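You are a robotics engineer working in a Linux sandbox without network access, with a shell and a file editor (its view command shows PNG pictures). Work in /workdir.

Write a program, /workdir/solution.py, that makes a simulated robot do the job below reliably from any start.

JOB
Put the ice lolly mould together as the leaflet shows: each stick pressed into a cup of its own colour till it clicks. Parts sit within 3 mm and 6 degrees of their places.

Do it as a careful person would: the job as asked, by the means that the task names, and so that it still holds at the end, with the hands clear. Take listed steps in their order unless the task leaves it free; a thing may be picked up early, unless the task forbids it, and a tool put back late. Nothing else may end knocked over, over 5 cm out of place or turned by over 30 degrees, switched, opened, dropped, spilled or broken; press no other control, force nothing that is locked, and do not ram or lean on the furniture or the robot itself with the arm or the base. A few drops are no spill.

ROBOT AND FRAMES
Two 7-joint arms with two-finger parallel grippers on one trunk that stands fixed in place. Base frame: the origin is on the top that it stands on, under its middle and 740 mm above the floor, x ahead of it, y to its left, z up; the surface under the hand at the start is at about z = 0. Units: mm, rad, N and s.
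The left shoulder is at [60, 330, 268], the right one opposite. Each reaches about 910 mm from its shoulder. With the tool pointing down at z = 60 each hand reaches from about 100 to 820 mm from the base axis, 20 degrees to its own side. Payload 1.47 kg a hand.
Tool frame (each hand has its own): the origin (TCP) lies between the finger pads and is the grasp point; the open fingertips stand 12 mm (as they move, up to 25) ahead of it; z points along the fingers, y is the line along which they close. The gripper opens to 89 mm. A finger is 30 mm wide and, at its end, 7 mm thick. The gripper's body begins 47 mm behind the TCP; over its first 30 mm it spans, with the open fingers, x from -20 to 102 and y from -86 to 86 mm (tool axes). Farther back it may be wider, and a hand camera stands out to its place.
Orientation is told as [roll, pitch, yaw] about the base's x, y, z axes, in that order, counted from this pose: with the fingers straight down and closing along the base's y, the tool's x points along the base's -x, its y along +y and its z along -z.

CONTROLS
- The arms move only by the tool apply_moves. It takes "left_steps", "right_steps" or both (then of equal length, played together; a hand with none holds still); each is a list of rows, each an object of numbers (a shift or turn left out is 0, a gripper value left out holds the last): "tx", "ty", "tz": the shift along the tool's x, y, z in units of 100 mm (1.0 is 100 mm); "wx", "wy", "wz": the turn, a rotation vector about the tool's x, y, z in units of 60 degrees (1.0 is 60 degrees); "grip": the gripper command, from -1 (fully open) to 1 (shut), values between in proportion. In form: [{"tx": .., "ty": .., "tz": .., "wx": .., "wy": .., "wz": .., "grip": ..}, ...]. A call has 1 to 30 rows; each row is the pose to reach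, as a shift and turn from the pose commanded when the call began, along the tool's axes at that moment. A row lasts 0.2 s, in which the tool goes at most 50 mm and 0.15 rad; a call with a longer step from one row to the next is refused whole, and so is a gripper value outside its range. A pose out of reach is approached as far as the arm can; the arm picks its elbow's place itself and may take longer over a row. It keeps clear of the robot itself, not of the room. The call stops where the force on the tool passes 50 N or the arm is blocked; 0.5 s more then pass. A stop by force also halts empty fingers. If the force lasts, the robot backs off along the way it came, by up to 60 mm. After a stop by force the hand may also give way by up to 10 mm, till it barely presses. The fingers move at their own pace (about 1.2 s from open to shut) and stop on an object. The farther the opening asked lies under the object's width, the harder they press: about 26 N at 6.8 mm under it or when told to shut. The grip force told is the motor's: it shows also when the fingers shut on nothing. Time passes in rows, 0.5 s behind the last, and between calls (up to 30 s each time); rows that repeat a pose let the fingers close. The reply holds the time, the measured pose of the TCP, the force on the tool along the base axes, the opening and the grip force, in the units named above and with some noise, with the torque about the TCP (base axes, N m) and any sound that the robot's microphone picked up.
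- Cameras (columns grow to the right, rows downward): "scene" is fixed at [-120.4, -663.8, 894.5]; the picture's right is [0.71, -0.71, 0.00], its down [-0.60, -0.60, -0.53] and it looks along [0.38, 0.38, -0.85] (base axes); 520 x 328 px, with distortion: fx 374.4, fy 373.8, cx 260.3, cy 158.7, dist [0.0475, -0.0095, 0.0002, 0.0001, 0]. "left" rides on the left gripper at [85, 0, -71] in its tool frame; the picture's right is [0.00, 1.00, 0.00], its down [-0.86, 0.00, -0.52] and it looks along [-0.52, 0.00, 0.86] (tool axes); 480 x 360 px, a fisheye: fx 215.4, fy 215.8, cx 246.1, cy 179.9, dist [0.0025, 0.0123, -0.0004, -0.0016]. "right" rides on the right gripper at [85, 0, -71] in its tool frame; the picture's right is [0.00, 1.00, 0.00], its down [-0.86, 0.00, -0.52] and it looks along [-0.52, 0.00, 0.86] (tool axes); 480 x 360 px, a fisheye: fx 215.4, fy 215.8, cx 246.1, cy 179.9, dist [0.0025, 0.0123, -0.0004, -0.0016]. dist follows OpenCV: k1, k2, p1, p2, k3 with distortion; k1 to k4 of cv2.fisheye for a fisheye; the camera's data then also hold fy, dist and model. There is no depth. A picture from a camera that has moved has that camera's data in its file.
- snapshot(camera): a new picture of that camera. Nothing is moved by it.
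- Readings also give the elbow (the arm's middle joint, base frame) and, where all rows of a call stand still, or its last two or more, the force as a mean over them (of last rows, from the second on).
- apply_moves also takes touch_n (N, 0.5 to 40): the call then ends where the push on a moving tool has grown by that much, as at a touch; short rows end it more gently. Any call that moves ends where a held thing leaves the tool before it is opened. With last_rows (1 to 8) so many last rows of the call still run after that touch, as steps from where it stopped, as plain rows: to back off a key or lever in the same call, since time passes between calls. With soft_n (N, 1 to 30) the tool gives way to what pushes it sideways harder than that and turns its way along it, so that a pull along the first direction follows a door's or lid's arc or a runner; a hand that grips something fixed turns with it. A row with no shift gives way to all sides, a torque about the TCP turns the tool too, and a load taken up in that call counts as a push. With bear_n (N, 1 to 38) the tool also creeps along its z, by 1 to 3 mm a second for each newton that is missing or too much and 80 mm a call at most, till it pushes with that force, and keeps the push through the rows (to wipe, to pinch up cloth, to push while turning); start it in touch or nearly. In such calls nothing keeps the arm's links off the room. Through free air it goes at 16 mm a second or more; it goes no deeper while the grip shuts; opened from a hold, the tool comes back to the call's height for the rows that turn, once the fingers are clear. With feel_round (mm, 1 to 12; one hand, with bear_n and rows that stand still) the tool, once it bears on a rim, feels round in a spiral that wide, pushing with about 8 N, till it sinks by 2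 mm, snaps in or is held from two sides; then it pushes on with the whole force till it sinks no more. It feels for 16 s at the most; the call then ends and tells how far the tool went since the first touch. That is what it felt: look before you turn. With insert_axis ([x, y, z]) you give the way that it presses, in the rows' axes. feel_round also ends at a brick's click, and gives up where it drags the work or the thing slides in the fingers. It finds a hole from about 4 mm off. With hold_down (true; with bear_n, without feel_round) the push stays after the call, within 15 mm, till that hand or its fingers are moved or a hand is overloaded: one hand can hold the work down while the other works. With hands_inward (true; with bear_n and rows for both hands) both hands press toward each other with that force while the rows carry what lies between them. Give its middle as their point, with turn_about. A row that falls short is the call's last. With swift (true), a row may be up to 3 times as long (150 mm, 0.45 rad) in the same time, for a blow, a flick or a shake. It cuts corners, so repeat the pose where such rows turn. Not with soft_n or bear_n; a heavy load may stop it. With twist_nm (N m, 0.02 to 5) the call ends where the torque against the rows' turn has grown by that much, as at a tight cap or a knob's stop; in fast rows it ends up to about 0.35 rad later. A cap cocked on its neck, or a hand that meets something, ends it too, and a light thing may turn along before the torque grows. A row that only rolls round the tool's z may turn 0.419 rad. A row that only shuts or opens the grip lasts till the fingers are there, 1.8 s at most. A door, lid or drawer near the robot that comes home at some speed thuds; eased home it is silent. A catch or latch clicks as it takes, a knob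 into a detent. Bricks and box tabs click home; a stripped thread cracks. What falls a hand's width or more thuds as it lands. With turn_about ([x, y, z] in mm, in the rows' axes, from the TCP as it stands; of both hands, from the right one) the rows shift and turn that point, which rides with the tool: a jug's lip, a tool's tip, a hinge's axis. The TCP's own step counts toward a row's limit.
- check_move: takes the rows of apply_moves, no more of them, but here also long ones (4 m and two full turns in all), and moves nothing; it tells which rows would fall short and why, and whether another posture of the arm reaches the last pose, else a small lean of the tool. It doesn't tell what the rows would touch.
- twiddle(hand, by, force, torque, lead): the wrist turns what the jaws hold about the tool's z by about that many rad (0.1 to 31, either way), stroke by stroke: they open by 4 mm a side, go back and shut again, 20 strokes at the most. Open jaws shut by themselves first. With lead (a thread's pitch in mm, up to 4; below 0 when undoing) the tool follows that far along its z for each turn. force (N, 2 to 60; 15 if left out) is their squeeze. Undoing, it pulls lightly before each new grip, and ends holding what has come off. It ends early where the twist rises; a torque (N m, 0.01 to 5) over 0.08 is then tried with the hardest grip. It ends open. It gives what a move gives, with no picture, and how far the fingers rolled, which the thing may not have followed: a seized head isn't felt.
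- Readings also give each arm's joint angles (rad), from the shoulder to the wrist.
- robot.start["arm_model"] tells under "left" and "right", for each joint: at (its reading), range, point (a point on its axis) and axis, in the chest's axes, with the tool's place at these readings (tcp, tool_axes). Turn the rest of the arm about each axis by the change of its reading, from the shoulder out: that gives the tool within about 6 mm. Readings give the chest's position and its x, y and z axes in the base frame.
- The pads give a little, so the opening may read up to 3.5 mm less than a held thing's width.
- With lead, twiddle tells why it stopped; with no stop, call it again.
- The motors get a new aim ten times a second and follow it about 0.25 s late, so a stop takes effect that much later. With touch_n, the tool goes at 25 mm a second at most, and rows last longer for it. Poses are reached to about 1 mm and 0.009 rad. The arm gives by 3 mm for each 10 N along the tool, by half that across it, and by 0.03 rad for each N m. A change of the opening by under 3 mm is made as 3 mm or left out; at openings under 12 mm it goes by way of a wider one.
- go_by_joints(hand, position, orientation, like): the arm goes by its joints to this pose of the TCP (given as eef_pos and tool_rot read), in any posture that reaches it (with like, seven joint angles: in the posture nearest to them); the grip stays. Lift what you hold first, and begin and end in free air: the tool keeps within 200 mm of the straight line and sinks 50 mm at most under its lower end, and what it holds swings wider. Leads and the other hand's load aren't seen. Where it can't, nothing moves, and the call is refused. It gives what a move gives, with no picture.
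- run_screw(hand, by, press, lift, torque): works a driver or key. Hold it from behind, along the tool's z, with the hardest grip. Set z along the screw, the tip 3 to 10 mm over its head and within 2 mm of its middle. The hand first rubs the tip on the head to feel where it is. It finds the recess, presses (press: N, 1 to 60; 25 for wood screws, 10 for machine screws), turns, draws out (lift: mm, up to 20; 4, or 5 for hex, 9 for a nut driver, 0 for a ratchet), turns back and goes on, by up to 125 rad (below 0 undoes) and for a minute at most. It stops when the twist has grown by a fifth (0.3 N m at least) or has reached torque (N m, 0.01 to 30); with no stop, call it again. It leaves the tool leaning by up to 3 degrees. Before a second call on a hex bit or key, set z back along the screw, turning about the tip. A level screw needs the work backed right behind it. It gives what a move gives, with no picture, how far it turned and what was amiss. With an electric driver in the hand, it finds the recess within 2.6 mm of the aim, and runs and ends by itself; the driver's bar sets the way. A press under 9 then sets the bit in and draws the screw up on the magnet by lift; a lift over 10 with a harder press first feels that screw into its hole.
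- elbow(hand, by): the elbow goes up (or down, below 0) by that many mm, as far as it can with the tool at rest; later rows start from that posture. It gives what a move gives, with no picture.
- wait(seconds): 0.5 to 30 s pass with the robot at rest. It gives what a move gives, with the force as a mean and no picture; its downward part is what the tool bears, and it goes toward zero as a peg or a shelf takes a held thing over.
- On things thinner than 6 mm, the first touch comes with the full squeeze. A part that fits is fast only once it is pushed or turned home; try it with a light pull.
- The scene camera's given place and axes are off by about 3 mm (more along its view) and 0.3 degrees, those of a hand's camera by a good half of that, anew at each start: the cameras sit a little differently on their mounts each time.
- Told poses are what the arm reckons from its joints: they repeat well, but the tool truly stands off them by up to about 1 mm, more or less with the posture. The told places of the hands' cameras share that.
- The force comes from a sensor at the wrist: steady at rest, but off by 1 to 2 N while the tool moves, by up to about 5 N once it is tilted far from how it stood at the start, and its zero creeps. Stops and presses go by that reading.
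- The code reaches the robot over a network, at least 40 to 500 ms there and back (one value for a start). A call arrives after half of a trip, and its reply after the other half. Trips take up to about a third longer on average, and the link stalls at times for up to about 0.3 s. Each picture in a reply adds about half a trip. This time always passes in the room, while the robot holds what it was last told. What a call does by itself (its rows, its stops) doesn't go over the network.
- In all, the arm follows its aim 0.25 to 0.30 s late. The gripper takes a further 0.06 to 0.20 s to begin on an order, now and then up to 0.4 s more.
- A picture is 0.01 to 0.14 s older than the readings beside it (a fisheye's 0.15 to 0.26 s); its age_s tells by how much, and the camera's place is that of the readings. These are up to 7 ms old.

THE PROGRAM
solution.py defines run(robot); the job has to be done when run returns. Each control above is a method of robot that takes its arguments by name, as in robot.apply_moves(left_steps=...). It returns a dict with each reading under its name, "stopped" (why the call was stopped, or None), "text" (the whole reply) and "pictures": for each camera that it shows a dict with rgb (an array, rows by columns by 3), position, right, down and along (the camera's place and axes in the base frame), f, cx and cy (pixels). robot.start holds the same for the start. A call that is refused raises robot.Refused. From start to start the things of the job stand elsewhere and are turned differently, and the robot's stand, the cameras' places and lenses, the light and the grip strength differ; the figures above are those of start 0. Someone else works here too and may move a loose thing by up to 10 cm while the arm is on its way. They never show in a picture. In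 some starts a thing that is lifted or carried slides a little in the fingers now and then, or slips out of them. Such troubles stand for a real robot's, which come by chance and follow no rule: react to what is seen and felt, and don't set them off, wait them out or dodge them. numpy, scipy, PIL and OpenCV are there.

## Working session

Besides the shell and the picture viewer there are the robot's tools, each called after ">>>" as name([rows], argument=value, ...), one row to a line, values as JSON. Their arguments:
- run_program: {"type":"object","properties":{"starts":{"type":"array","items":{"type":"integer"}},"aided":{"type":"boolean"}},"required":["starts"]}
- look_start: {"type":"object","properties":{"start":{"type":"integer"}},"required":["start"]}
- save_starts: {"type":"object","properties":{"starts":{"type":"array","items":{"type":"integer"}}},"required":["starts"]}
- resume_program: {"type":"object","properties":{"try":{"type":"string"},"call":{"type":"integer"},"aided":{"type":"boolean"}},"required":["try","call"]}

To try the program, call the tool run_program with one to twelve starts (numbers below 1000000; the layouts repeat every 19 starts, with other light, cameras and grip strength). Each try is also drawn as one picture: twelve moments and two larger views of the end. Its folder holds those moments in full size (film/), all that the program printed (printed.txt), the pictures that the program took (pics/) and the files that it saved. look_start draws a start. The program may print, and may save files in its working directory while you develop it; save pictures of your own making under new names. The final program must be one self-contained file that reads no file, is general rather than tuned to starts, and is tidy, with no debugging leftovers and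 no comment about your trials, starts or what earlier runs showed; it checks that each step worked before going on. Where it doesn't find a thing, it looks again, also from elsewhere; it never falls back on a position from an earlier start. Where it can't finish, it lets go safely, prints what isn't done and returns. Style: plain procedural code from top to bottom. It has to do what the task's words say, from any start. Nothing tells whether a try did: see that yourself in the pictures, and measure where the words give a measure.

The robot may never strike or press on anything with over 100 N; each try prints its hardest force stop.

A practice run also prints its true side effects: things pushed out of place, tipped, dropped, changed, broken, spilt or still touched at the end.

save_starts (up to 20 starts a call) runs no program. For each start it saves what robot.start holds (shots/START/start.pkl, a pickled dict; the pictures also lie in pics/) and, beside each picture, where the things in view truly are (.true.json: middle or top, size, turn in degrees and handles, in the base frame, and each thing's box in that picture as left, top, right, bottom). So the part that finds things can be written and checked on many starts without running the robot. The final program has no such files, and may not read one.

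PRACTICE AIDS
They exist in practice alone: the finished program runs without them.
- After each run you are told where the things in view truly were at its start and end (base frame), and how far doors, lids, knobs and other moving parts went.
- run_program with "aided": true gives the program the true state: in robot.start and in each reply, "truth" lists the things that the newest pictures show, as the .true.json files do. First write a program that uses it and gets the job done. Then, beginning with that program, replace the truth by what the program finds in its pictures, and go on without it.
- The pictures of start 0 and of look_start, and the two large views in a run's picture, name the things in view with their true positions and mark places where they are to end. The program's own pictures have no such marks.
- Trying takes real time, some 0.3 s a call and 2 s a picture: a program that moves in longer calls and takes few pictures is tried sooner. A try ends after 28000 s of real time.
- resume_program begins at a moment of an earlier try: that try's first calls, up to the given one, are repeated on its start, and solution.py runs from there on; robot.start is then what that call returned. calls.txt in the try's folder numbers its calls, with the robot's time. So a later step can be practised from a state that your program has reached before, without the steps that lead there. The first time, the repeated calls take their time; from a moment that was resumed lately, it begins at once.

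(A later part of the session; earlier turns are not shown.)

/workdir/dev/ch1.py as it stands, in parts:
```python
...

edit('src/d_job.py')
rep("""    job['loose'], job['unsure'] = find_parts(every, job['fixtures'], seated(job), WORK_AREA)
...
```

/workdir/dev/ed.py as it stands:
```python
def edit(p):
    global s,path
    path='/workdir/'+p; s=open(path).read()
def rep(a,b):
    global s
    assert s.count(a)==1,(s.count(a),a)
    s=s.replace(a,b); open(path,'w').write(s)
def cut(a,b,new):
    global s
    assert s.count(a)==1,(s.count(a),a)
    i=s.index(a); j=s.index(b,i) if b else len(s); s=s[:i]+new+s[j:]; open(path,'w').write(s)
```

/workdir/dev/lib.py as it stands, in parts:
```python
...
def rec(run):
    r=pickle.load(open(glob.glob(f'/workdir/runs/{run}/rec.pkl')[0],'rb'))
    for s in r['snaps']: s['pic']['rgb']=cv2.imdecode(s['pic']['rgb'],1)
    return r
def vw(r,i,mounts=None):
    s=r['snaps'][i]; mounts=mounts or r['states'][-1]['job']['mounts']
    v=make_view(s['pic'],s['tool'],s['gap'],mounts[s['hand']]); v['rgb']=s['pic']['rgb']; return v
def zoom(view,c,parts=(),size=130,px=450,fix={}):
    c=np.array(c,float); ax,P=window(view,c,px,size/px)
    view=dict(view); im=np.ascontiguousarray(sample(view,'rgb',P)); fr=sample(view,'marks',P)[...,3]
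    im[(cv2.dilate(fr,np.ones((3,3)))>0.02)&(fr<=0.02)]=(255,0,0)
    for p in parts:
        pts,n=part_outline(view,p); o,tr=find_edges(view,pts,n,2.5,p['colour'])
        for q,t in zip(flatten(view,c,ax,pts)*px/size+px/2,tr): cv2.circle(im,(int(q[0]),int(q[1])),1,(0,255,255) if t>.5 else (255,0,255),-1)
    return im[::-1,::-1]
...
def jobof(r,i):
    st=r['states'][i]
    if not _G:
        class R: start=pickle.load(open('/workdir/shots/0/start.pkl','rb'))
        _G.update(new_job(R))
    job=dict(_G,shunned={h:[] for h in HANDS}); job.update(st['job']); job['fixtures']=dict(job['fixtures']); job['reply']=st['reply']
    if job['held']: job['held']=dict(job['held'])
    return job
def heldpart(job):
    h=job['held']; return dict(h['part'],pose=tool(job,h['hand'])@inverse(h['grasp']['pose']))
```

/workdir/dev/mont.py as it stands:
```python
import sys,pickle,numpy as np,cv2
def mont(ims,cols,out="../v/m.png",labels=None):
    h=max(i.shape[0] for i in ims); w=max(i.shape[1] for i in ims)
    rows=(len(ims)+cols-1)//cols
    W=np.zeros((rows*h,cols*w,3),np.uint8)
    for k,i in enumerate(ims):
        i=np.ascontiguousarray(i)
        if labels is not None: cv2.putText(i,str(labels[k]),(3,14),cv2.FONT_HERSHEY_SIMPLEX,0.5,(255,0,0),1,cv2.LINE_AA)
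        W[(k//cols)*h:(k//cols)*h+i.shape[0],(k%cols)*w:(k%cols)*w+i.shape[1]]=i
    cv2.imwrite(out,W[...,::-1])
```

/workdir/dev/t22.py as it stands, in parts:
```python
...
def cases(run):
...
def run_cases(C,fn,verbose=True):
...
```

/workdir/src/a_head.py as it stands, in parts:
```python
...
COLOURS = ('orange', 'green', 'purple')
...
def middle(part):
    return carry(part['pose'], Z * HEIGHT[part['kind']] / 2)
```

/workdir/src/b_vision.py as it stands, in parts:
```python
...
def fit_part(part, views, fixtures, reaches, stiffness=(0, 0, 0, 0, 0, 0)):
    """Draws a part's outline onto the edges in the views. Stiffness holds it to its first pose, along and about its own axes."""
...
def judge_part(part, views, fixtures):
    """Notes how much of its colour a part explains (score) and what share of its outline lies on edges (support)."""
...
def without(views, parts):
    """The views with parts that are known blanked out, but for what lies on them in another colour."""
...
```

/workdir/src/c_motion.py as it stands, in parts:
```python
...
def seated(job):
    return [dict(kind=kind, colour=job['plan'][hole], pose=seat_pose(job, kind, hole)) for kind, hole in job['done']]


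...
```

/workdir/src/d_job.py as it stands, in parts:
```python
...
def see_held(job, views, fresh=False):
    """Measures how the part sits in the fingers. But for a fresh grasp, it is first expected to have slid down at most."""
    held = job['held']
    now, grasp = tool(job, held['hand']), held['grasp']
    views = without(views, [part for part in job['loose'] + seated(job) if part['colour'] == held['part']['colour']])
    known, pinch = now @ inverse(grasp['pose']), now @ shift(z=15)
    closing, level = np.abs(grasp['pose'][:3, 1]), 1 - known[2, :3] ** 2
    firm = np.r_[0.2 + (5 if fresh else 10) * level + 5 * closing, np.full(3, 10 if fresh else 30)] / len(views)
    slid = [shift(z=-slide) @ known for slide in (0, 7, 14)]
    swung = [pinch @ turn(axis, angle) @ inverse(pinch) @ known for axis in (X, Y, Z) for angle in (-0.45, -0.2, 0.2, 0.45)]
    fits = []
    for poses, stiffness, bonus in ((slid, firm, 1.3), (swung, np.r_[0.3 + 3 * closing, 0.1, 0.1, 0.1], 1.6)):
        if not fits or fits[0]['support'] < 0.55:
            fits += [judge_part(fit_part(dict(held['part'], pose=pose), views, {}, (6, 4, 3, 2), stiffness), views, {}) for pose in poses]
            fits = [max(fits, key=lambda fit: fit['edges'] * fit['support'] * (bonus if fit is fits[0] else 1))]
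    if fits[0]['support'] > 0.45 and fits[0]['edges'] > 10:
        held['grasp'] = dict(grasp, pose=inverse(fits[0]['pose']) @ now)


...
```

```bash
cd /workdir && awk '($1>545 && $1<680) || ($1>850 && $1<960)' runs/013_start17/log.txt | cut -c1-235 | grep -v 'check:\|go_by'
```

```text
 550.7 c353     close_on -> True gap 3.2 off [-0.0, 0.1, -0.3]
 553.3 c356     see_held -> right pu-stick[119.0, -497.0, 118.0] t113 y49 sup0.82 sc47 ERR[-0.5, -0.5, 0.7] dt1 dy1 w3 z[0.97, -0.0, -0.26] tip[10.3, 0.1, 19.0] gap 3.2 P72 S45
 553.3 c356   hand_over w8 z[0.0, 0.0, -1.0] tip[0.0, 0.0, 57.0] S46
 574.0 c367     see_held -> right pu-stick[299.0, 60.0, 220.0] t38 y90 sup0.82 sc43 ERR[0.2, -0.0, -0.3] dt0 dy0 w3 z[0.97, -0.0, -0.24] tip[9.6, -0.2, 19.9] gap 3.2 P74 S47
 579.2 c371     close_on -> True gap 7.9 off [-0.2, 0.1, -0.4]
 582.0 c375     see_held -> left pu-stick[300.0, 60.0, 219.0] t39 y90 sup0.68 sc43 ERR[-0.3, -0.3, -0.8] dt2 dy0 w8 z[0.0, 0.0, -1.0] tip[-0.4, -0.2, 57.9] gap 7.9 P76 S48
 595.6 c382   see_held -> left pu-stick[340.0, -246.0, 138.0] t13 y-79 sup0.88 sc18 ERR[0.1, 5.6, -0.5] dt11 dy-1 w8 z[0.24, -0.0, -0.97] tip[1.1, -0.1, 59.0] gap 7.9 P77 S49
 595.6 c382   seat_held -> MOVED
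 598.1 c385   see_held -> left pu-stick[340.0, -248.0, 137.0] t0 y-78 sup0.87 sc17 ERR[-0.7, 5.6, -2.6] dt-15 dy0 w8 z[0.24, -0.0, -0.97] tip[1.1, -0.2, 59.0] gap 7.9 P78 S50
 599.1 c387   stop: stopped in row 6 (left hand): the force on the tool changed by as much  [([341.4, -245.4, 161.1], [-0.7, 0.2, -0.5])]
 600.8 c387   off [0.3, -0.6, 45.1] F [-0.7, 0.2, -0.5]
 601.8 c388   press_stick -> stuck rack [297.9, -195.5] y-77.9 ERR[0.9, 0.5] 0.1
 601.8 c388   seat_held -> STUCK
 601.8 c389   see_held -> left pu-stick[342.0, -250.0, 138.0] t0 y-78 sup0.79 sc14 ERR[-0.5, 5.5, -1.9] dt-15 dy0 w8 z[0.24, 0.0, -0.97] tip[1.1, -0.3, 58.6] gap 7.9 P79 S51
 602.9 c391   stop: stopped in row 5 (left hand): the force on the tool changed by as much  [([340.5, -245.7, 160.9], [-1.2, 0.8, 0.5])]
 604.5 c391   off [0.2, -0.4, 45.3] F [-1.2, 0.8, 0.5]
 605.5 c392   press_stick -> stuck rack [297.3, -196.0] y-77.8 ERR[0.3, 0.0] 0.2
 605.5 c392   seat_held -> STUCK
 605.5 c392   put_down PUT DOWN
 610.0 c395     stop: stopped in row 14 (left hand): the force on the tool changed by as muc  [([320.8, 79.4, 89.8], [-0.6, 0.4, 0.4])]
 617.3 c398   put_down -> [320.  80.   0.]
 617.3 c398 fill -> PUT DOWN
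 617.3 c398 survey 2
 640.8 c419   check_seats -> 8 P85 S52
 640.8 c419 survey -> rack [297.3, -195.6] y-77.8 ERR[0.3, 0.4] 0.2 stand [294.0, -451.1] y85.2 ERR[-0.0, -0.1] 0.2 leaflet [458.0, -268.0] y-90.0 plan [1, 0, 2, 2, 0, 1] loose 4 unsure [] mounts [[3.1, 1.5, -1.6], [-0.6, -1.4, 1.1]]
 640.8 c419 fill stick 2 purple S53
 653.1 c421   travel -> FAILED right [399.0, -26.0, 179.0] z[0.0, 0.0, -1.0]
 656.7 c427   look_closely -> right [319.0, 34.0, 26.0] views 2 P87 loose 4 pu-stick[320.0, 33.0, 24.0] t111 y0 sup0.89 sc1695 ERR[0.3, -0.4, -1.9] dt0 dy0 S54
 656.7 c427   pick_up right cost 7.4 w11 z[0.0, -0.87, 0.5] tip[0.0, -7.8, 25.5] spare 22 skew 0
 667.1 c433     close_on -> True gap 10.8 off [0.2, 0.8, -0.2]
 669.9 c436     see_held -> right pu-stick[321.0, 32.0, 116.0] t111 y0 sup0.83 sc7 ERR[0.1, -0.4, -0.4] dt1 dy-1 w11 z[0.0, -0.87, 0.5] tip[0.0, -7.8, 25.5] gap 10.8 P89 S55
 669.9 c436   hand_over w8 z[0.0, 0.0, -1.0] tip[0.0, 0.0, 57.0] S56
 862.1 c548     close_on -> True gap 47.9 off [-0.1, 1.1, -0.4]
 864.7 c551     see_held -> right or-stick[309.0, -582.0, 113.0] t116 y-79 sup0.92 sc48 ERR[-0.6, 0.0, -0.1] dt2 dy0 w48 z[-0.0, -0.87, 0.49] tip[0.0, -0.9, 58.6] gap 47.9 P111 S72
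 864.7 c551   hand_over w8 z[0.0, 0.0, -1.0] tip[0.0, 0.0, 57.0] S73
 877.6 c558     see_held -> right or-stick[300.0, 46.0, 213.0] t60 y179 sup0.70 sc38 ERR[0.4, 0.3, 0.1] dt1 dy-1 w48 z[0.0, -0.87, 0.49] tip[0.5, -0.4, 58.9] gap 47.9 P113 S74
 882.8 c562     close_on -> True gap 7.9 off [0.6, 0.4, 0.7]
 885.6 c566     see_held -> left or-stick[300.0, 47.0, 213.0] t60 y179 sup0.55 sc32 ERR[0.1, 0.5, -0.0] dt-0 dy-1 w8 z[-0.01, 0.0, -1.0] tip[-0.7, 0.3, 56.1] gap 7.9 P115 S75
 893.7 c571   see_held -> left or-stick[265.0, -198.0, 137.0] t19 y103 sup0.73 sc16 ERR[0.3, 3.2, 5.1] dt19 dy1 w8 z[-0.34, 0.01, -0.94] tip[0.0, 0.2, 58.1] gap 7.9 P116 S76
 893.7 c571   seat_held -> MOVED
 896.2 c574   see_held -> left or-stick[266.0, -201.0, 135.0] t0 y102 sup0.82 sc11 ERR[-1.0, 4.5, 4.1] dt-18 dy1 w8 z[-0.34, 0.01, -0.94] tip[0.2, 0.2, 60.0] gap 7.9 P117 S77
 897.6 c576   stop: stopped in row 5 (left hand): the force on the tool changed by as much  [([264.8, -194.5, 167.9], [-1.3, 0.5, -1.0])]
 899.2 c576   off [0.0, -0.8, 51.6] F [-1.3, 0.5, -1.0]
 900.0 c577   press_stick -> stuck rack [297.7, -195.5] y-78.1 ERR[-0.3, 0.5] -0.1
 900.0 c577   seat_held -> STUCK
 900.0 c578   see_held -> left or-stick[267.0, -202.0, 137.0] t0 y102 sup0.81 sc14 ERR[-0.5, 4.8, 3.6] dt-19 dy0 w8 z[-0.34, 0.01, -0.94] tip[0.3, 0.1, 60.8] gap 7.9 P118 S78
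 901.4 c580   stop: stopped in row 5 (left hand): the force on the tool changed by as much  [([264.9, -194.7, 168.1], [-1.0, 1.1, -0.5])]
 903.0 c580   off [0.2, -0.5, 51.1] F [-1.0, 1.1, -0.5]
 903.8 c581   press_stick -> stuck rack [297.7, -196.0] y-78.1 ERR[-0.3, -0.0] -0.1
 903.8 c581   seat_held -> STUCK
 903.8 c581   put_down PUT DOWN
 908.6 c584     stop: stopped in row 14 (left hand): the force on the tool changed by as muc  [([319.7, 79.4, 97.3], [-1.3, 0.0, 0.0])]
 915.7 c587   put_down -> [320.  80.   0.]
 915.7 c587 fill -> PUT DOWN
 915.7 c587 survey 3
 939.4 c608   check_seats -> 10 P124 S79
 939.4 c608 survey -> rack [298.1, -197.1] y-78.2 ERR[0.1, -1.1] -0.2 stand [293.9, -454.5] y85.1 ERR[0.9, -0.5] 0.1 leaflet [458.0, -268.0] y-90.0 plan [1, 0, 2, 2, 0, 1] loose 2 unsure [] mounts [[3.1, 1.5, -1.6], [-0.6, -1.4, 1.1]]
 939.4 c608 fill stick 5 green S80
 950.6 c614   look_closely -> right [203.0, -578.0, 18.0] views 2 P126 loose 2 gr-stick[203.0, -577.0, 17.0] t111 y-164 sup0.86 sc1437 ERR[1.1, -0.2, -0.9] dt0 dy1 S81
 950.6 c614   pick_up right cost 8.6 w11 z[0.0, -0.87, 0.5] tip[0.0, -7.8, 25.5] spare 22 skew 0
```

View /workdir/runs/013_start17/film.png

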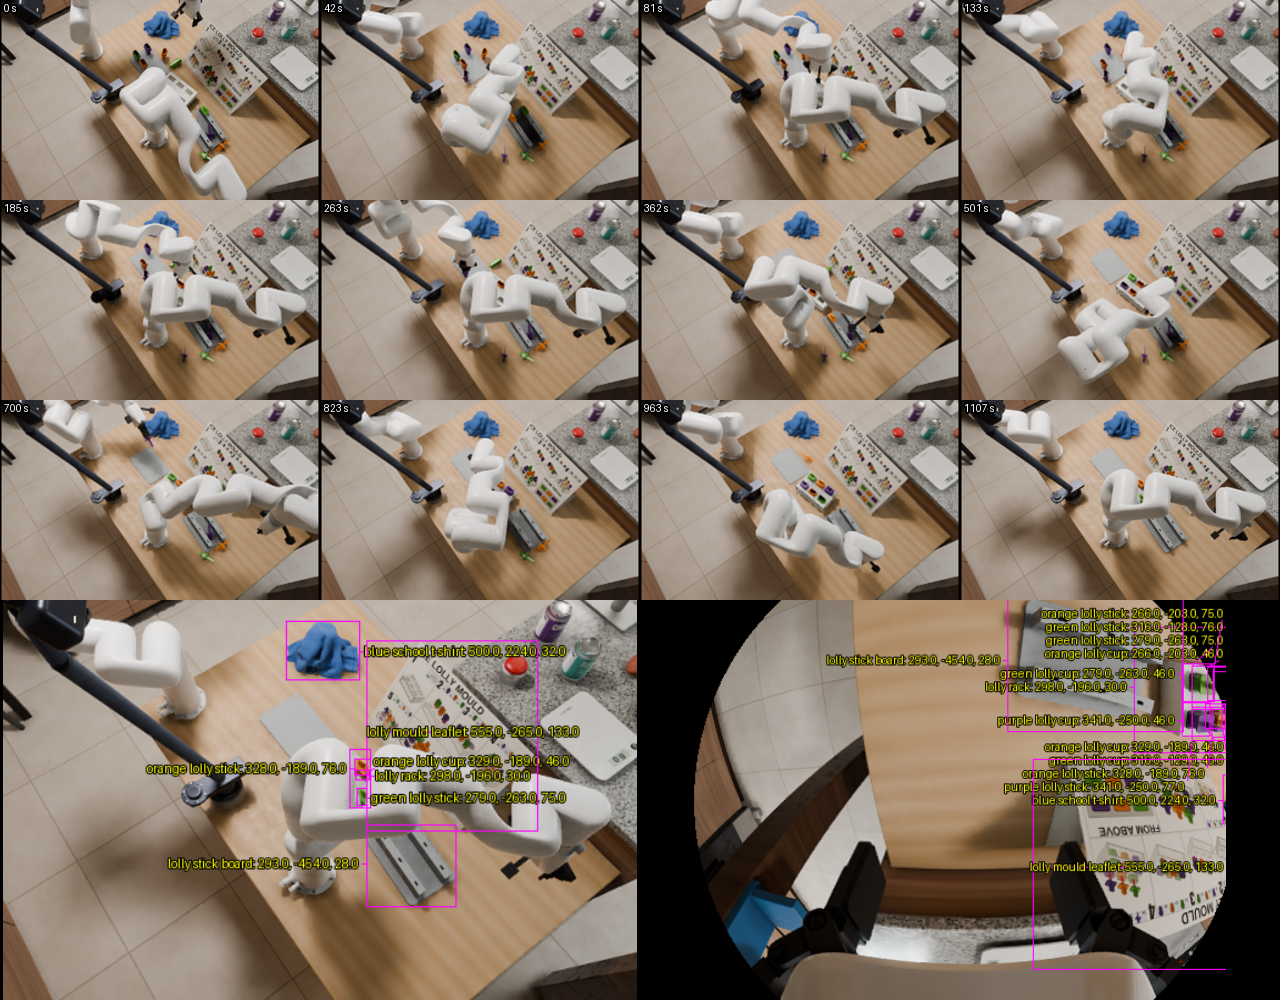

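```bash
cd /workdir/dev; cat > t33.py <<'E'
from lib import *
r=rec('013_start17')
ims=[]
for S,P in ((49,77),(76,116)):
    job=jobof(r,S); v=vw(r,P)
    p0=heldpart(job)
    see_held(job,[v]); p1=heldpart(job)
    V=without([v],[part for part in job['loose'] + seated(job) if part['colour'] == p0['colour']])
    V[0]['rgb']=v['rgb']
    print([round(float(judge_part(p,V,{})[k]),2) for p in (p0,p1) for k in ('support','edges')])
    ims+=[v['rgb'],zoom(V[0],middle(p0),[p0],size=110),zoom(V[0],middle(p0),[p1],size=110)]
mont(ims,3)
E
python t33.py; cat t22.py
```

```text
[0.58, 11.65, 0.88, 17.53]
[0.34, 8.4, 0.73, 15.99]
# replay of all see_held calls, chained, against truth
from t16 import *
import os,re
def cases(run):
    r=rec(run); out=[]
    lines=[l for l in open(f'/workdir/runs/{run}/log.txt')]
    prev=''
    for l in lines:
        m=re.search(r'see_held -> (left|right).* P(\d+) S(\d+)',l)
        if m:
            P,S=int(m[2]),int(m[3]); j=jobof(r,S)
            two=P>0 and r['snaps'][P-1]['calls']==r['snaps'][P]['calls']-1 and r['snaps'][P-1]['hand']!=r['snaps'][P]['hand']
            out.append(dict(run=run,S=S,job={k:v for k,v in j.items() if k not in('robot','grasps')},views=[{k:v for k,v in vw(r,p).items() if k!='clutter'} for p in ([P-1,P] if two else [P])],truth=r['snaps'][P]['truth'],new='close_on -> True' in prev,passed='close_on -> True' in prev and hand_last is not None and hand_last!=m[1] and inho))
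            hand_last=m[1]
        if 'pick_up' in l: inho=False; hand_last=None
        if 'hand_over w' in l: inho=True
        if 'see_held' in l or 'close_on' in l: prev=l
    return out
def run_cases(C,fn,verbose=True):
    errs=[]; g=None
    for c in C:
        j=dict(c['job']); j['held']=dict(j['held'])
        if not c['new'] and g is not None: j['held']['grasp']=g
        ts=[q for q in c['truth'] if q['name']==f"{COLOURS[j['held']['part']['colour']]} lolly {j['held']['part']['kind']}"]
        if gap(j,j["held"]["hand"])<1: g=None; continue
        try: fn(j,c)
        except Exception as e:
            if type(e).__name__!='Dropped': raise
        if not j['held'] or not ts: g=None; continue
        g=j['held']['grasp']; h=heldpart(j)
        q=min(ts,key=lambda q:np.linalg.norm(middle(h)-q['centre']))
        tilt=np.degrees(np.arccos(np.clip(h['pose'][2,2],-1,1))); e=middle(h)-q['centre']; dy=w180(yaw_of(h['pose'])-q['yaw'])
        hover=np.linalg.norm((middle(h)-j['fixtures']['rack'][:3,3])[:2])<90 and middle(h)[2]<150 and tilt<20
        errs.append((hover,len(c['views']),np.hypot(*e[:2]),abs(e[2]),abs(tilt-q['tilt']),abs(dy)))
        if verbose and (np.linalg.norm(e)>3 or abs(tilt-q['tilt'])>3.5 or (abs(dy)>4 and q['tilt']<70)): print(c['run'],'S%d'%c['S'],h['kind'],gs(g),'hover' if hover else 'new' if c['new'] else len(c['views']),e.round(1),'tilt %.0f true %d dy %.0f'%(tilt,q['tilt'],dy))
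    E=np.array(errs)
    for name,m in (('hover',E[:,0]==1),('two',E[:,1]==2),('other',(E[:,0]==0)&(E[:,1]==1))):
        print(name,m.sum(),'median',np.median(E[m,2:],0).round(2),'90%',np.percentile(E[m,2:],90,axis=0).round(2))
RUNS=('008_start1','012_start2','012_start7','012_start10','012_start16')
if __name__=='__main__':
    C=[c for run in RUNS for c in cases(run)]; print(len(C))
    run_cases(C,lambda j,c: see_held(j,c['views'],fresh=(c['new'] and not c['passed']) or len(c['views'])==2))
```

View /workdir/v/m.png

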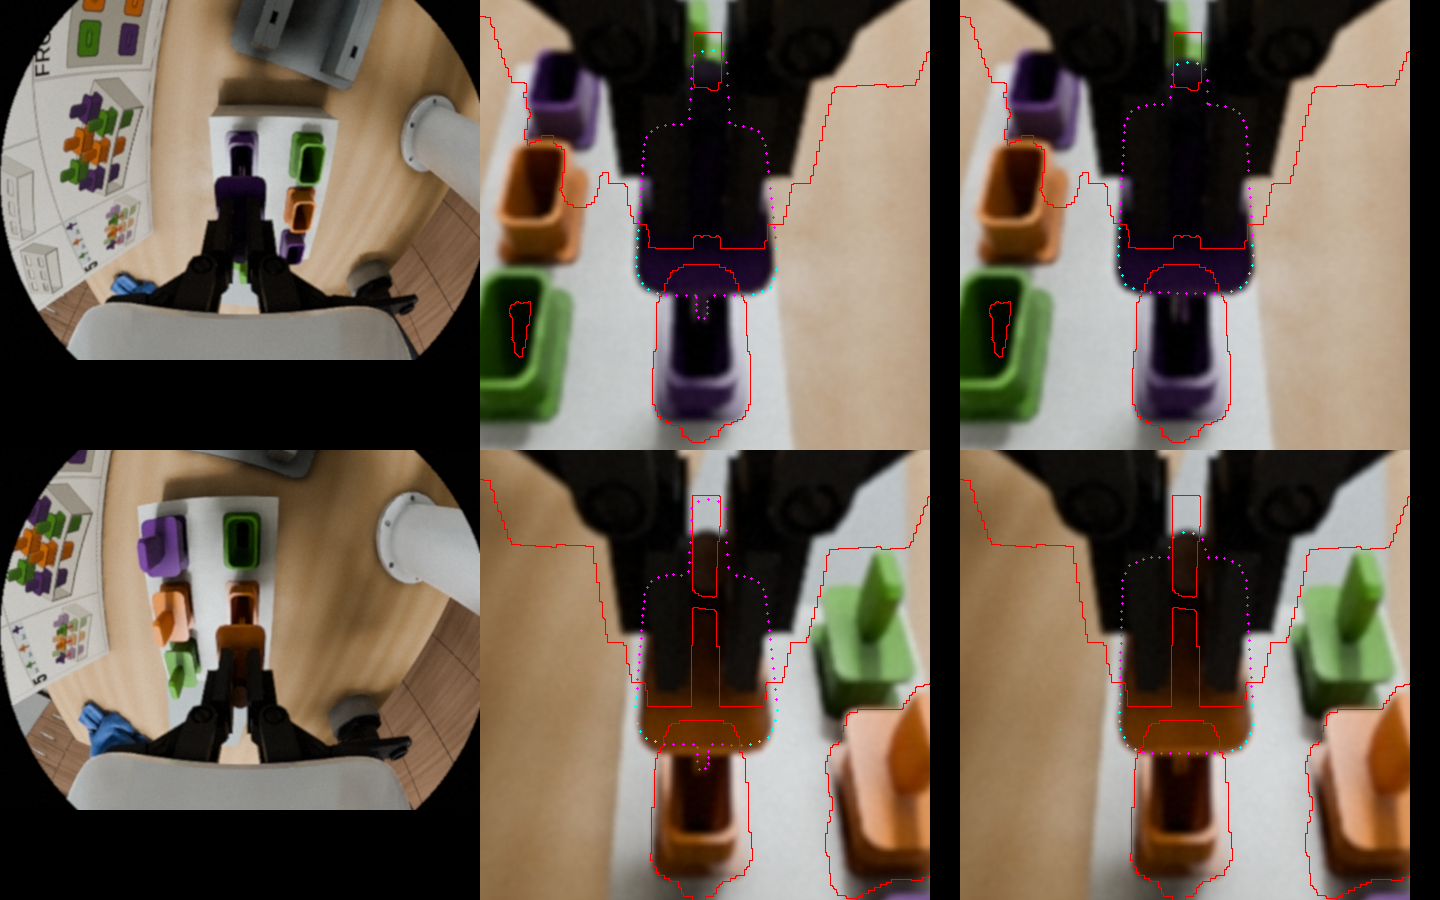

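```bash
cd /workdir/dev; cat > t34.py <<'E'
from t22 import *
import pickle,glob
from multiprocessing import Pool
runs=[os.path.basename(p) for p in sorted(glob.glob('/workdir/runs/013_*'))]
def one(run):
    import io,contextlib
    C=cases(run); b=io.StringIO()
    with contextlib.redirect_stdout(b):
        try: run_cases(C,lambda j,c: see_held(j,c['views'],fresh=c['new'] or len(c['views'])==2))
        except Exception as e: print('exc',e)
    return '\n'.join(l for l in b.getvalue().split('\n') if l.startswith('013') or l.startswith('hover') or l.startswith('exc'))
if __name__=='__main__':
    with Pool(4) as p: print('\n'.join(p.map(one,runs)))
E
nproc; python - <<'E'
from ed import *
edit('src/d_job.py')
rep("if not fits or fits[0]['support'] < 0.55:","if not fits or (fresh and fits[0]['support'] < 0.55):")
E
time python t34.py 2>&1 | cut -c1-200
```

```text
2
hover 13 median [0.98 1.08 0.56 0.3 ] 90% [1.76 2.61 0.78 0.52]
hover 12 median [0.69 0.58 0.53 0.18] 90% [1.52 1.26 1.71 0.46]
013_start12 S15 cup w41 z[ 0. -1. -0.] p[-1. -3. 31.] new [0.5 0.1 0.8] tilt 86 true 82 dy -0
hover 12 median [0.55 0.77 0.7  0.27] 90% [0.79 1.1  0.91 0.6 ]
013_start13 S8 cup w24 z[ 0.01  0.   -1.  ] p[-0. -0. 54.] new [-2.3 -2.1  1.7] tilt 2 true 1 dy -0
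hover 11 median [0.93 1.42 0.31 0.3 ] 90% [2.07 2.58 0.87 0.47]
013_start15 S30 cup w41 z[-0. -1.  0.] p[ 1. -6. 31.] new [-2.6 -3.3  3. ] tilt 84 true 82 dy -3
013_start15 S71 stick w9 z[ 0.03 -0.99 -0.16] p[ 4.  6. 50.] new [ 3.4 -0.5  3.9] tilt 102 true 95 dy -7
hover 13 median [0.77 0.61 0.68 0.31] 90% [1.67 1.94 0.96 0.66]
013_start17 S8 cup w24 z[ 0.01 -0.   -1.  ] p[-0. -0. 57.] hover [ 0.4 -0.5 -0.2] tilt 0 true 4 dy 0
013_start17 S34 cup w24 z[ 0.   -0.01 -1.  ] p[-1. -0. 61.] hover [-0.2  1.8 -0.6] tilt 0 true 4 dy 1
013_start17 S51 stick w8 z[ 0.  0. -1.] p[-0. -0. 60.] hover [ 0.5  0.3 -3. ] tilt 14 true 15 dy 0
013_start17 S89 stick w11 z[ 0.   -0.87  0.5 ] p[ 0. -8. 26.] new [ 0.9 -2.   7.5] tilt 111 true 143 dy -1
hover 18 median [0.78 0.81 0.75 0.1 ] 90% [1.47 2.16 2.34 0.59]
hover 12 median [0.94 0.79 0.77 0.19] 90% [2.11 1.73 0.87 0.45]
hover 11 median [1.08 0.73 0.73 0.45] 90% [2.33 1.84 0.82 0.57]
hover 12 median [0.69 0.8  0.5  0.36] 90% [1.22 1.43 0.92 0.53]
013_start6 S53 stick w8 z[-0.26 -0.   -0.96] p[-3. -0. 69.] hover [ 0.5 -0.4 -6. ] tilt 0 true 0 dy -0
hover 12 median [0.6  0.92 0.64 0.2 ] 90% [1.9  2.04 0.86 0.45]
013_start7 S14 cup w24 z[ 0.  0. -1.] p[-6.  0. 59.] hover [-0.9  0.1 -3.1] tilt 0 true 0 dy -0
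hover 12 median [0.65 1.   0.56 0.3 ] 90% [1.37 1.87 0.86 0.56]
hover 14 median [0.83 1.47 0.68 0.2 ] 90% [1.75 1.84 1.31 0.74]
real	0m13.458s
user	0m24.800s
sys	0m1.674s
```

```bash
cd /workdir && grep -B4 -A1 "MOVED\|PUT DOWN$\|LOST" runs/013_start9/log.txt | cut -c1-235 | grep -v 'go_by' | head -60; grep -h "press_stick\|snap \[" runs/013_start9/log.txt | cut -c1-120; grep -B6 "MISSED" runs/013_start17/log.txt | cut -c1-220
```

```text
 132.0 c81  fill -> seated
 132.0 c81  fill cup 1 orange S5
 144.6 c89    look_closely -> left [241.0, 7.0, 46.0] views 2 P18 loose 11 or-cup[242.0, 5.0, 41.0] t2 y2 sup0.75 sc1643 ERR[1.1, -1.4, -4.7] dt2 dy-1 S6
 144.6 c89    pick_up left cost 0.5 w24 z[0.0, 0.0, -1.0] tip[0.0, 0.0, 58.0] spare 22 skew 0
 152.0 c93    pick_up -> MOVED
 152.0 c93  fill -> MOVED
 152.0 c93  fill cup 2 purple S7
 158.4 c99    look_closely -> left [315.0, 6.0, 45.0] views 2 P21 loose 11 pu-cup[311.0, 8.0, 42.0] t4 y138 sup0.76 sc1047 ERR[-2.5, 0.8, -4.1] dt4 dy-0 S8
 158.4 c99    pick_up left cost 0.7 w24 z[0.0, 0.0, -1.0] tip[0.0, 0.0, 58.0] spare 22 skew 0
 162.4 c102   pick_up -> MOVED
 162.4 c102 fill -> MOVED
 162.4 c102 fill cup 1 orange S9
--
 513.6 c337     check: right hand would fall short: row 6, 7, 8, 9, 10, 11, 12 (row 6: joint 2, 7 at its end (1 is at the shoulder); short by 14.0 mm and 0.367 rad; another posture of the arm reaches the last pose)
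 513.6 c338     check: right hand would fall short: row 5, 6, 7, 8, 9, 10, 11, 12, 13 (row 5: joint 2, 7 at its end (1 is at the shoulder); short by 2.0 mm and 0.052 rad; another posture of the arm reaches the last pose)
 530.9 c345     close_on -> True gap 6.0 off [0.3, -1.1, -0.1]
 533.5 c348     see_held -> right pu-stick[281.0, -407.0, 115.0] t100 y-17 sup0.88 sc60 ERR[0.7, -0.6, 2.2] dt2 dy-2 w9 z[-0.11, -0.97, -0.21] tip[6.3, 4.7, 50.2] gap 4.3 P70 S46
 533.5 c348   put_down PUT DOWN
 547.1 c352     stop: stopped in row 15 (right hand): the force on the tool changed by as mu  [([160.7, -639.8, 46.9], [-0.1, 0.4, 1.4])]
 554.6 c355   put_down -> [ 160. -640.    0.]
 554.6 c355 fill -> PUT DOWN
 554.6 c355 survey 1
--
 688.9 c437     see_held -> right gr-stick[300.0, 61.0, 231.0] t75 y180 sup0.77 sc37 ERR[0.1, -0.0, -0.2] dt2 dy-0 w11 z[0.0, -0.5, 0.87] tip[-0.4, -3.0, 25.4] gap 11.3 P87 S56
 693.7 c441     close_on -> True gap 8.4 off [0.6, 0.1, 0.2]
 696.5 c445     see_held -> left gr-stick[301.0, 62.0, 232.0] t73 y-180 sup0.70 sc38 ERR[0.6, 1.0, 0.8] dt-2 dy0 w8 z[0.0, 0.04, -1.0] tip[-0.1, -0.8, 55.6] gap 7.9 P89 S57
 703.8 c450   see_held -> left gr-stick[342.0, -180.0, 137.0] t14 y172 sup0.97 sc15 ERR[-3.4, 0.4, 1.6] dt12 dy3 w8 z[-0.22, -0.08, -0.97] tip[-1.3, 1.3, 55.9] gap 7.9 P90 S58
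 703.8 c450   seat_held -> MOVED
 706.3 c453   see_held -> left gr-stick[346.0, -179.0, 139.0] t0 y170 sup0.87 sc10 ERR[-3.4, 0.6, 1.6] dt-14 dy5 w8 z[-0.22, -0.08, -0.97] tip[-1.3, 1.3, 55.9] gap 7.9 P91 S59
--
 754.8 c484   hand_over w8 z[0.0, 0.0, -1.0] tip[0.0, 0.0, 57.0] S63
 768.0 c492     see_held -> right pu-stick[302.0, 61.0, 225.0] t60 y180 sup0.82 sc29 ERR[-0.1, 0.5, -0.5] dt2 dy-0 w11 z[0.0, -0.87, 0.5] tip[-0.5, -6.6, 24.8] gap 10.8 P97 S64
 773.0 c496     close_on -> True gap 8.4 off [-0.5, 0.4, 0.7]
 775.8 c500     see_held -> left pu-stick[303.0, 63.0, 224.0] t60 y-180 sup0.68 sc38 ERR[0.6, 2.5, -0.6] dt0 dy0 w8 z[0.0, 0.0, -1.0] tip[0.5, 0.9, 55.1] gap 7.9 P99 S65
 783.0 c505   follow_fixture -> LOST rack
 788.8 c511   seat_held -> MOVED
 793.6 c514   see_held -> left pu-stick[220.0, -153.0, 138.0] t15 y167 sup0.90 sc14 ERR[-3.5, 2.0, 1.7] dt15 dy0 w8 z[-0.24, -0.04, -0.97] tip[-0.8, 1.6, 55.7] gap 7.9 P103 S66
 793.6 c514   seat_held -> MOVED
 793.6 c515   check: left hand would fall short: row 9, 10, 11 (row 9: the arm would meet the robot's body; short by 1.0 mm and 0.332 rad; another posture of the arm reaches the last pose)
 385.6 c256   sound: None snap [([235.1, -95.2, 115.9], [-2.3, -2.3, 13.4])]
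 393.3 c260   press_stick -> seated rack [289.8, -138.1] y-9.9 ERR[-0.2, 0.9] 0.1
 424.8 c281   sound: None snap [([296.4, -106.1, 115.8], [-2.8, -1.6, 14.3])]
 432.9 c285   press_stick -> seated rack [289.8, -138.0] y-9.9 ERR[-0.2, -0.0] 0.1
 486.9 c324   sound: None snap [([357.0, -118.2, 114.7], [-0.4, 2.1, 10.0])]
 494.6 c328   press_stick -> seated rack [289.4, -137.5] y-9.8 ERR[-0.6, 0.5] 0.2
 636.8 c407   stop: stopped in row 12 (right hand): the force on the tool changed by as mu snap [([284.3, -169.6, 115.2]
 644.3 c411   press_stick -> seated rack [289.4, -138.2] y-10.4 ERR[-0.6, 0.8] -0.4
 716.8 c460   sound: None snap [([334.4, -178.8, 115.1], [1.6, -1.7, 1.8])]
 728.9 c467   press_stick -> left in the cup rack [289.8, -137.3] y-10.3 ERR[-0.2, 1.7] -0.3
 807.9 c524   sound: None snap [([234.4, -156.0, 116.7], [-0.8, 4.9, 22.7])]
 815.0 c528   press_stick -> seated rack [292.4, -138.0] y-12.9 ERR[0.4, -1.0] 0.1
 185.0 c112   lower_cup -> seated rack [297.8, -195.7] y-78.1 ERR[-0.2, 0.3] -0.1
 185.0 c112 fill -> seated
 185.0 c112 fill cup 2 purple S9
 193.3 c118   look_closely -> left [209.0, -26.0, 45.0] views 2 P23 loose 10 pu-cup[209.0, -26.0, 40.0] t5 y46 sup0.80 sc1344 ERR[0.2, 1.4, -5.9] dt5 dy-1 S10
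 193.3 c118   pick_up left cost 0.7 w24 z[0.0, 0.0, -1.0] tip[0.0, 0.0, 58.0] spare 22 skew 0
 207.8 c127     close_on -> False gap 46.1 off [1.0, -0.3, -70.6]
 207.8 c127   pick_up -> MISSED
 207.8 c127 fill -> MISSED
```

```bash
cd /workdir && awk '($1>706 && $1<732) || ($1>793 && $1<850)' runs/013_start9/log.txt | cut -c1-200 | grep -v 'check:\|go_by'; awk '($1>190 && $1<209)' runs/013_start17/log.txt | cut -c1-200;  cd dev; cat > t35.py <<'E'
from lib import *
r=rec('013_start9')
ims=[]
for S,P,c in ((6,19,(242,5,41)),(8,22,(311,8,42))):
    job=jobof(r,S); v=vw(r,P); V=[vw(r,P-2),vw(r,P-1)]
    p=min(job['loose'],key=lambda p:np.linalg.norm(middle(p)-c))
    seen=fit_part(p,V+[v],job['fixtures'],(3,2,2))
    print(judge_part(seen,[v],job['fixtures'])['support'],[t['centre'] for t in r['snaps'][P]['truth'] if t['name'].startswith(COLOURS[p['colour']]+' lolly cup')])
    ims+=[v['rgb'],zoom(v,middle(p),[p],size=150),zoom(v,middle(p),[seen],size=150)]
mont(ims,3)
E
python t35.py
```

```text
 706.3 c453   see_held -> left gr-stick[346.0, -179.0, 139.0] t0 y170 sup0.87 sc10 ERR[-3.4, 0.6, 1.6] dt-14 dy5 w8 z[-0.22, -0.08, -0.97] tip[-1.3, 1.3, 55.9] gap 7.9 P91 S59
 709.7 c455   off [0.1, -0.4, 27.7] F [0.4, -0.4, -1.0]
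 716.8 c459   off [3.0, -3.9, 1.9] F [0.2, 2.4, 18.7]
 716.8 c460   sound: None snap [([334.4, -178.8, 115.1], [1.6, -1.7, 1.8])]
 724.1 c464   off [-0.5, -3.5, 0.5] F [0.4, -0.3, 18.8]
 728.9 c467   press_stick -> left in the cup rack [289.8, -137.3] y-10.3 ERR[-0.2, 1.7] -0.3
 728.9 c467   seat_held -> LEFT IN THE CUP
 728.9 c467 fill -> LEFT IN THE CUP
 728.9 c467 fill stick 3 purple S60
 793.6 c514   see_held -> left pu-stick[220.0, -153.0, 138.0] t15 y167 sup0.90 sc14 ERR[-3.5, 2.0, 1.7] dt15 dy0 w8 z[-0.24, -0.04, -0.97] tip[-0.8, 1.6, 55.7] gap 7.9 P103 S66
 793.6 c514   seat_held -> MOVED
 801.1 c520   see_held -> left pu-stick[224.0, -153.0, 137.0] t0 y-13 sup0.66 sc12 ERR[4.4, -1.6, 0.4] dt-14 dy1 w8 z[-0.24, -0.04, -0.97] tip[-0.7, 1.3, 56.5] gap 7.9 P104 S67
 804.7 c522   off [0.2, -0.2, 28.9] F [-0.3, -0.1, -0.4]
 804.7 c523   stop: stopped in row 12 (left hand): the force on the tool changed by as muc  [([231.8, -154.4, 118.7], [-1.0, 0.2, 0.4])]
 807.9 c524   sound: None snap [([234.4, -156.0, 116.7], [-0.8, 4.9, 22.7])]
 815.0 c528   press_stick -> seated rack [292.4, -138.0] y-12.9 ERR[0.4, -1.0] 0.1
 815.0 c528 fill -> seated
 815.0 c528 fill stick 5 green S68
 819.1 c532   stop: stopped in row 17 (left hand): the force on the tool changed by as muc  [([346.2, -183.7, 143.3], [0.3, -0.2, 0.3])]
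 823.2 c532   off [0.5, -0.7, 1.1] F [0.3, -0.2, 0.3]
 827.6 c535   off [3.2, -3.0, -0.2] F [-0.6, 1.4, 19.1]
 829.0 c536   press_home -> True rack [292.4, -138.0] y-12.9 ERR[0.4, -1.0] 0.1
 829.0 c536 fill -> seated
 845.2 c545 check_seats -> 12 P106 S69
 849.6 c547 END cpu 131 real 1393 done 12
 193.3 c118   look_closely -> left [209.0, -26.0, 45.0] views 2 P23 loose 10 pu-cup[209.0, -26.0, 40.0] t5 y46 sup0.80 sc1344 ERR[0.2, 1.4, -5.9] dt5 dy-1 S10
 193.3 c118   pick_up left cost 0.7 w24 z[0.0, 0.0, -1.0] tip[0.0, 0.0, 58.0] spare 22 skew 0
 207.8 c127     close_on -> False gap 46.1 off [1.0, -0.3, -70.6]
 207.8 c127   pick_up -> MISSED
 207.8 c127 fill -> MISSED
 207.8 c127 fill cup 2 purple S11
0.26025353228727827 [[241.0, 6.0, 46.0], [270.0, 86.0, 46.0]]
0.24729675278057472 [[314.0, 7.0, 46.0], [335.0, 165.0, 46.0]]
```

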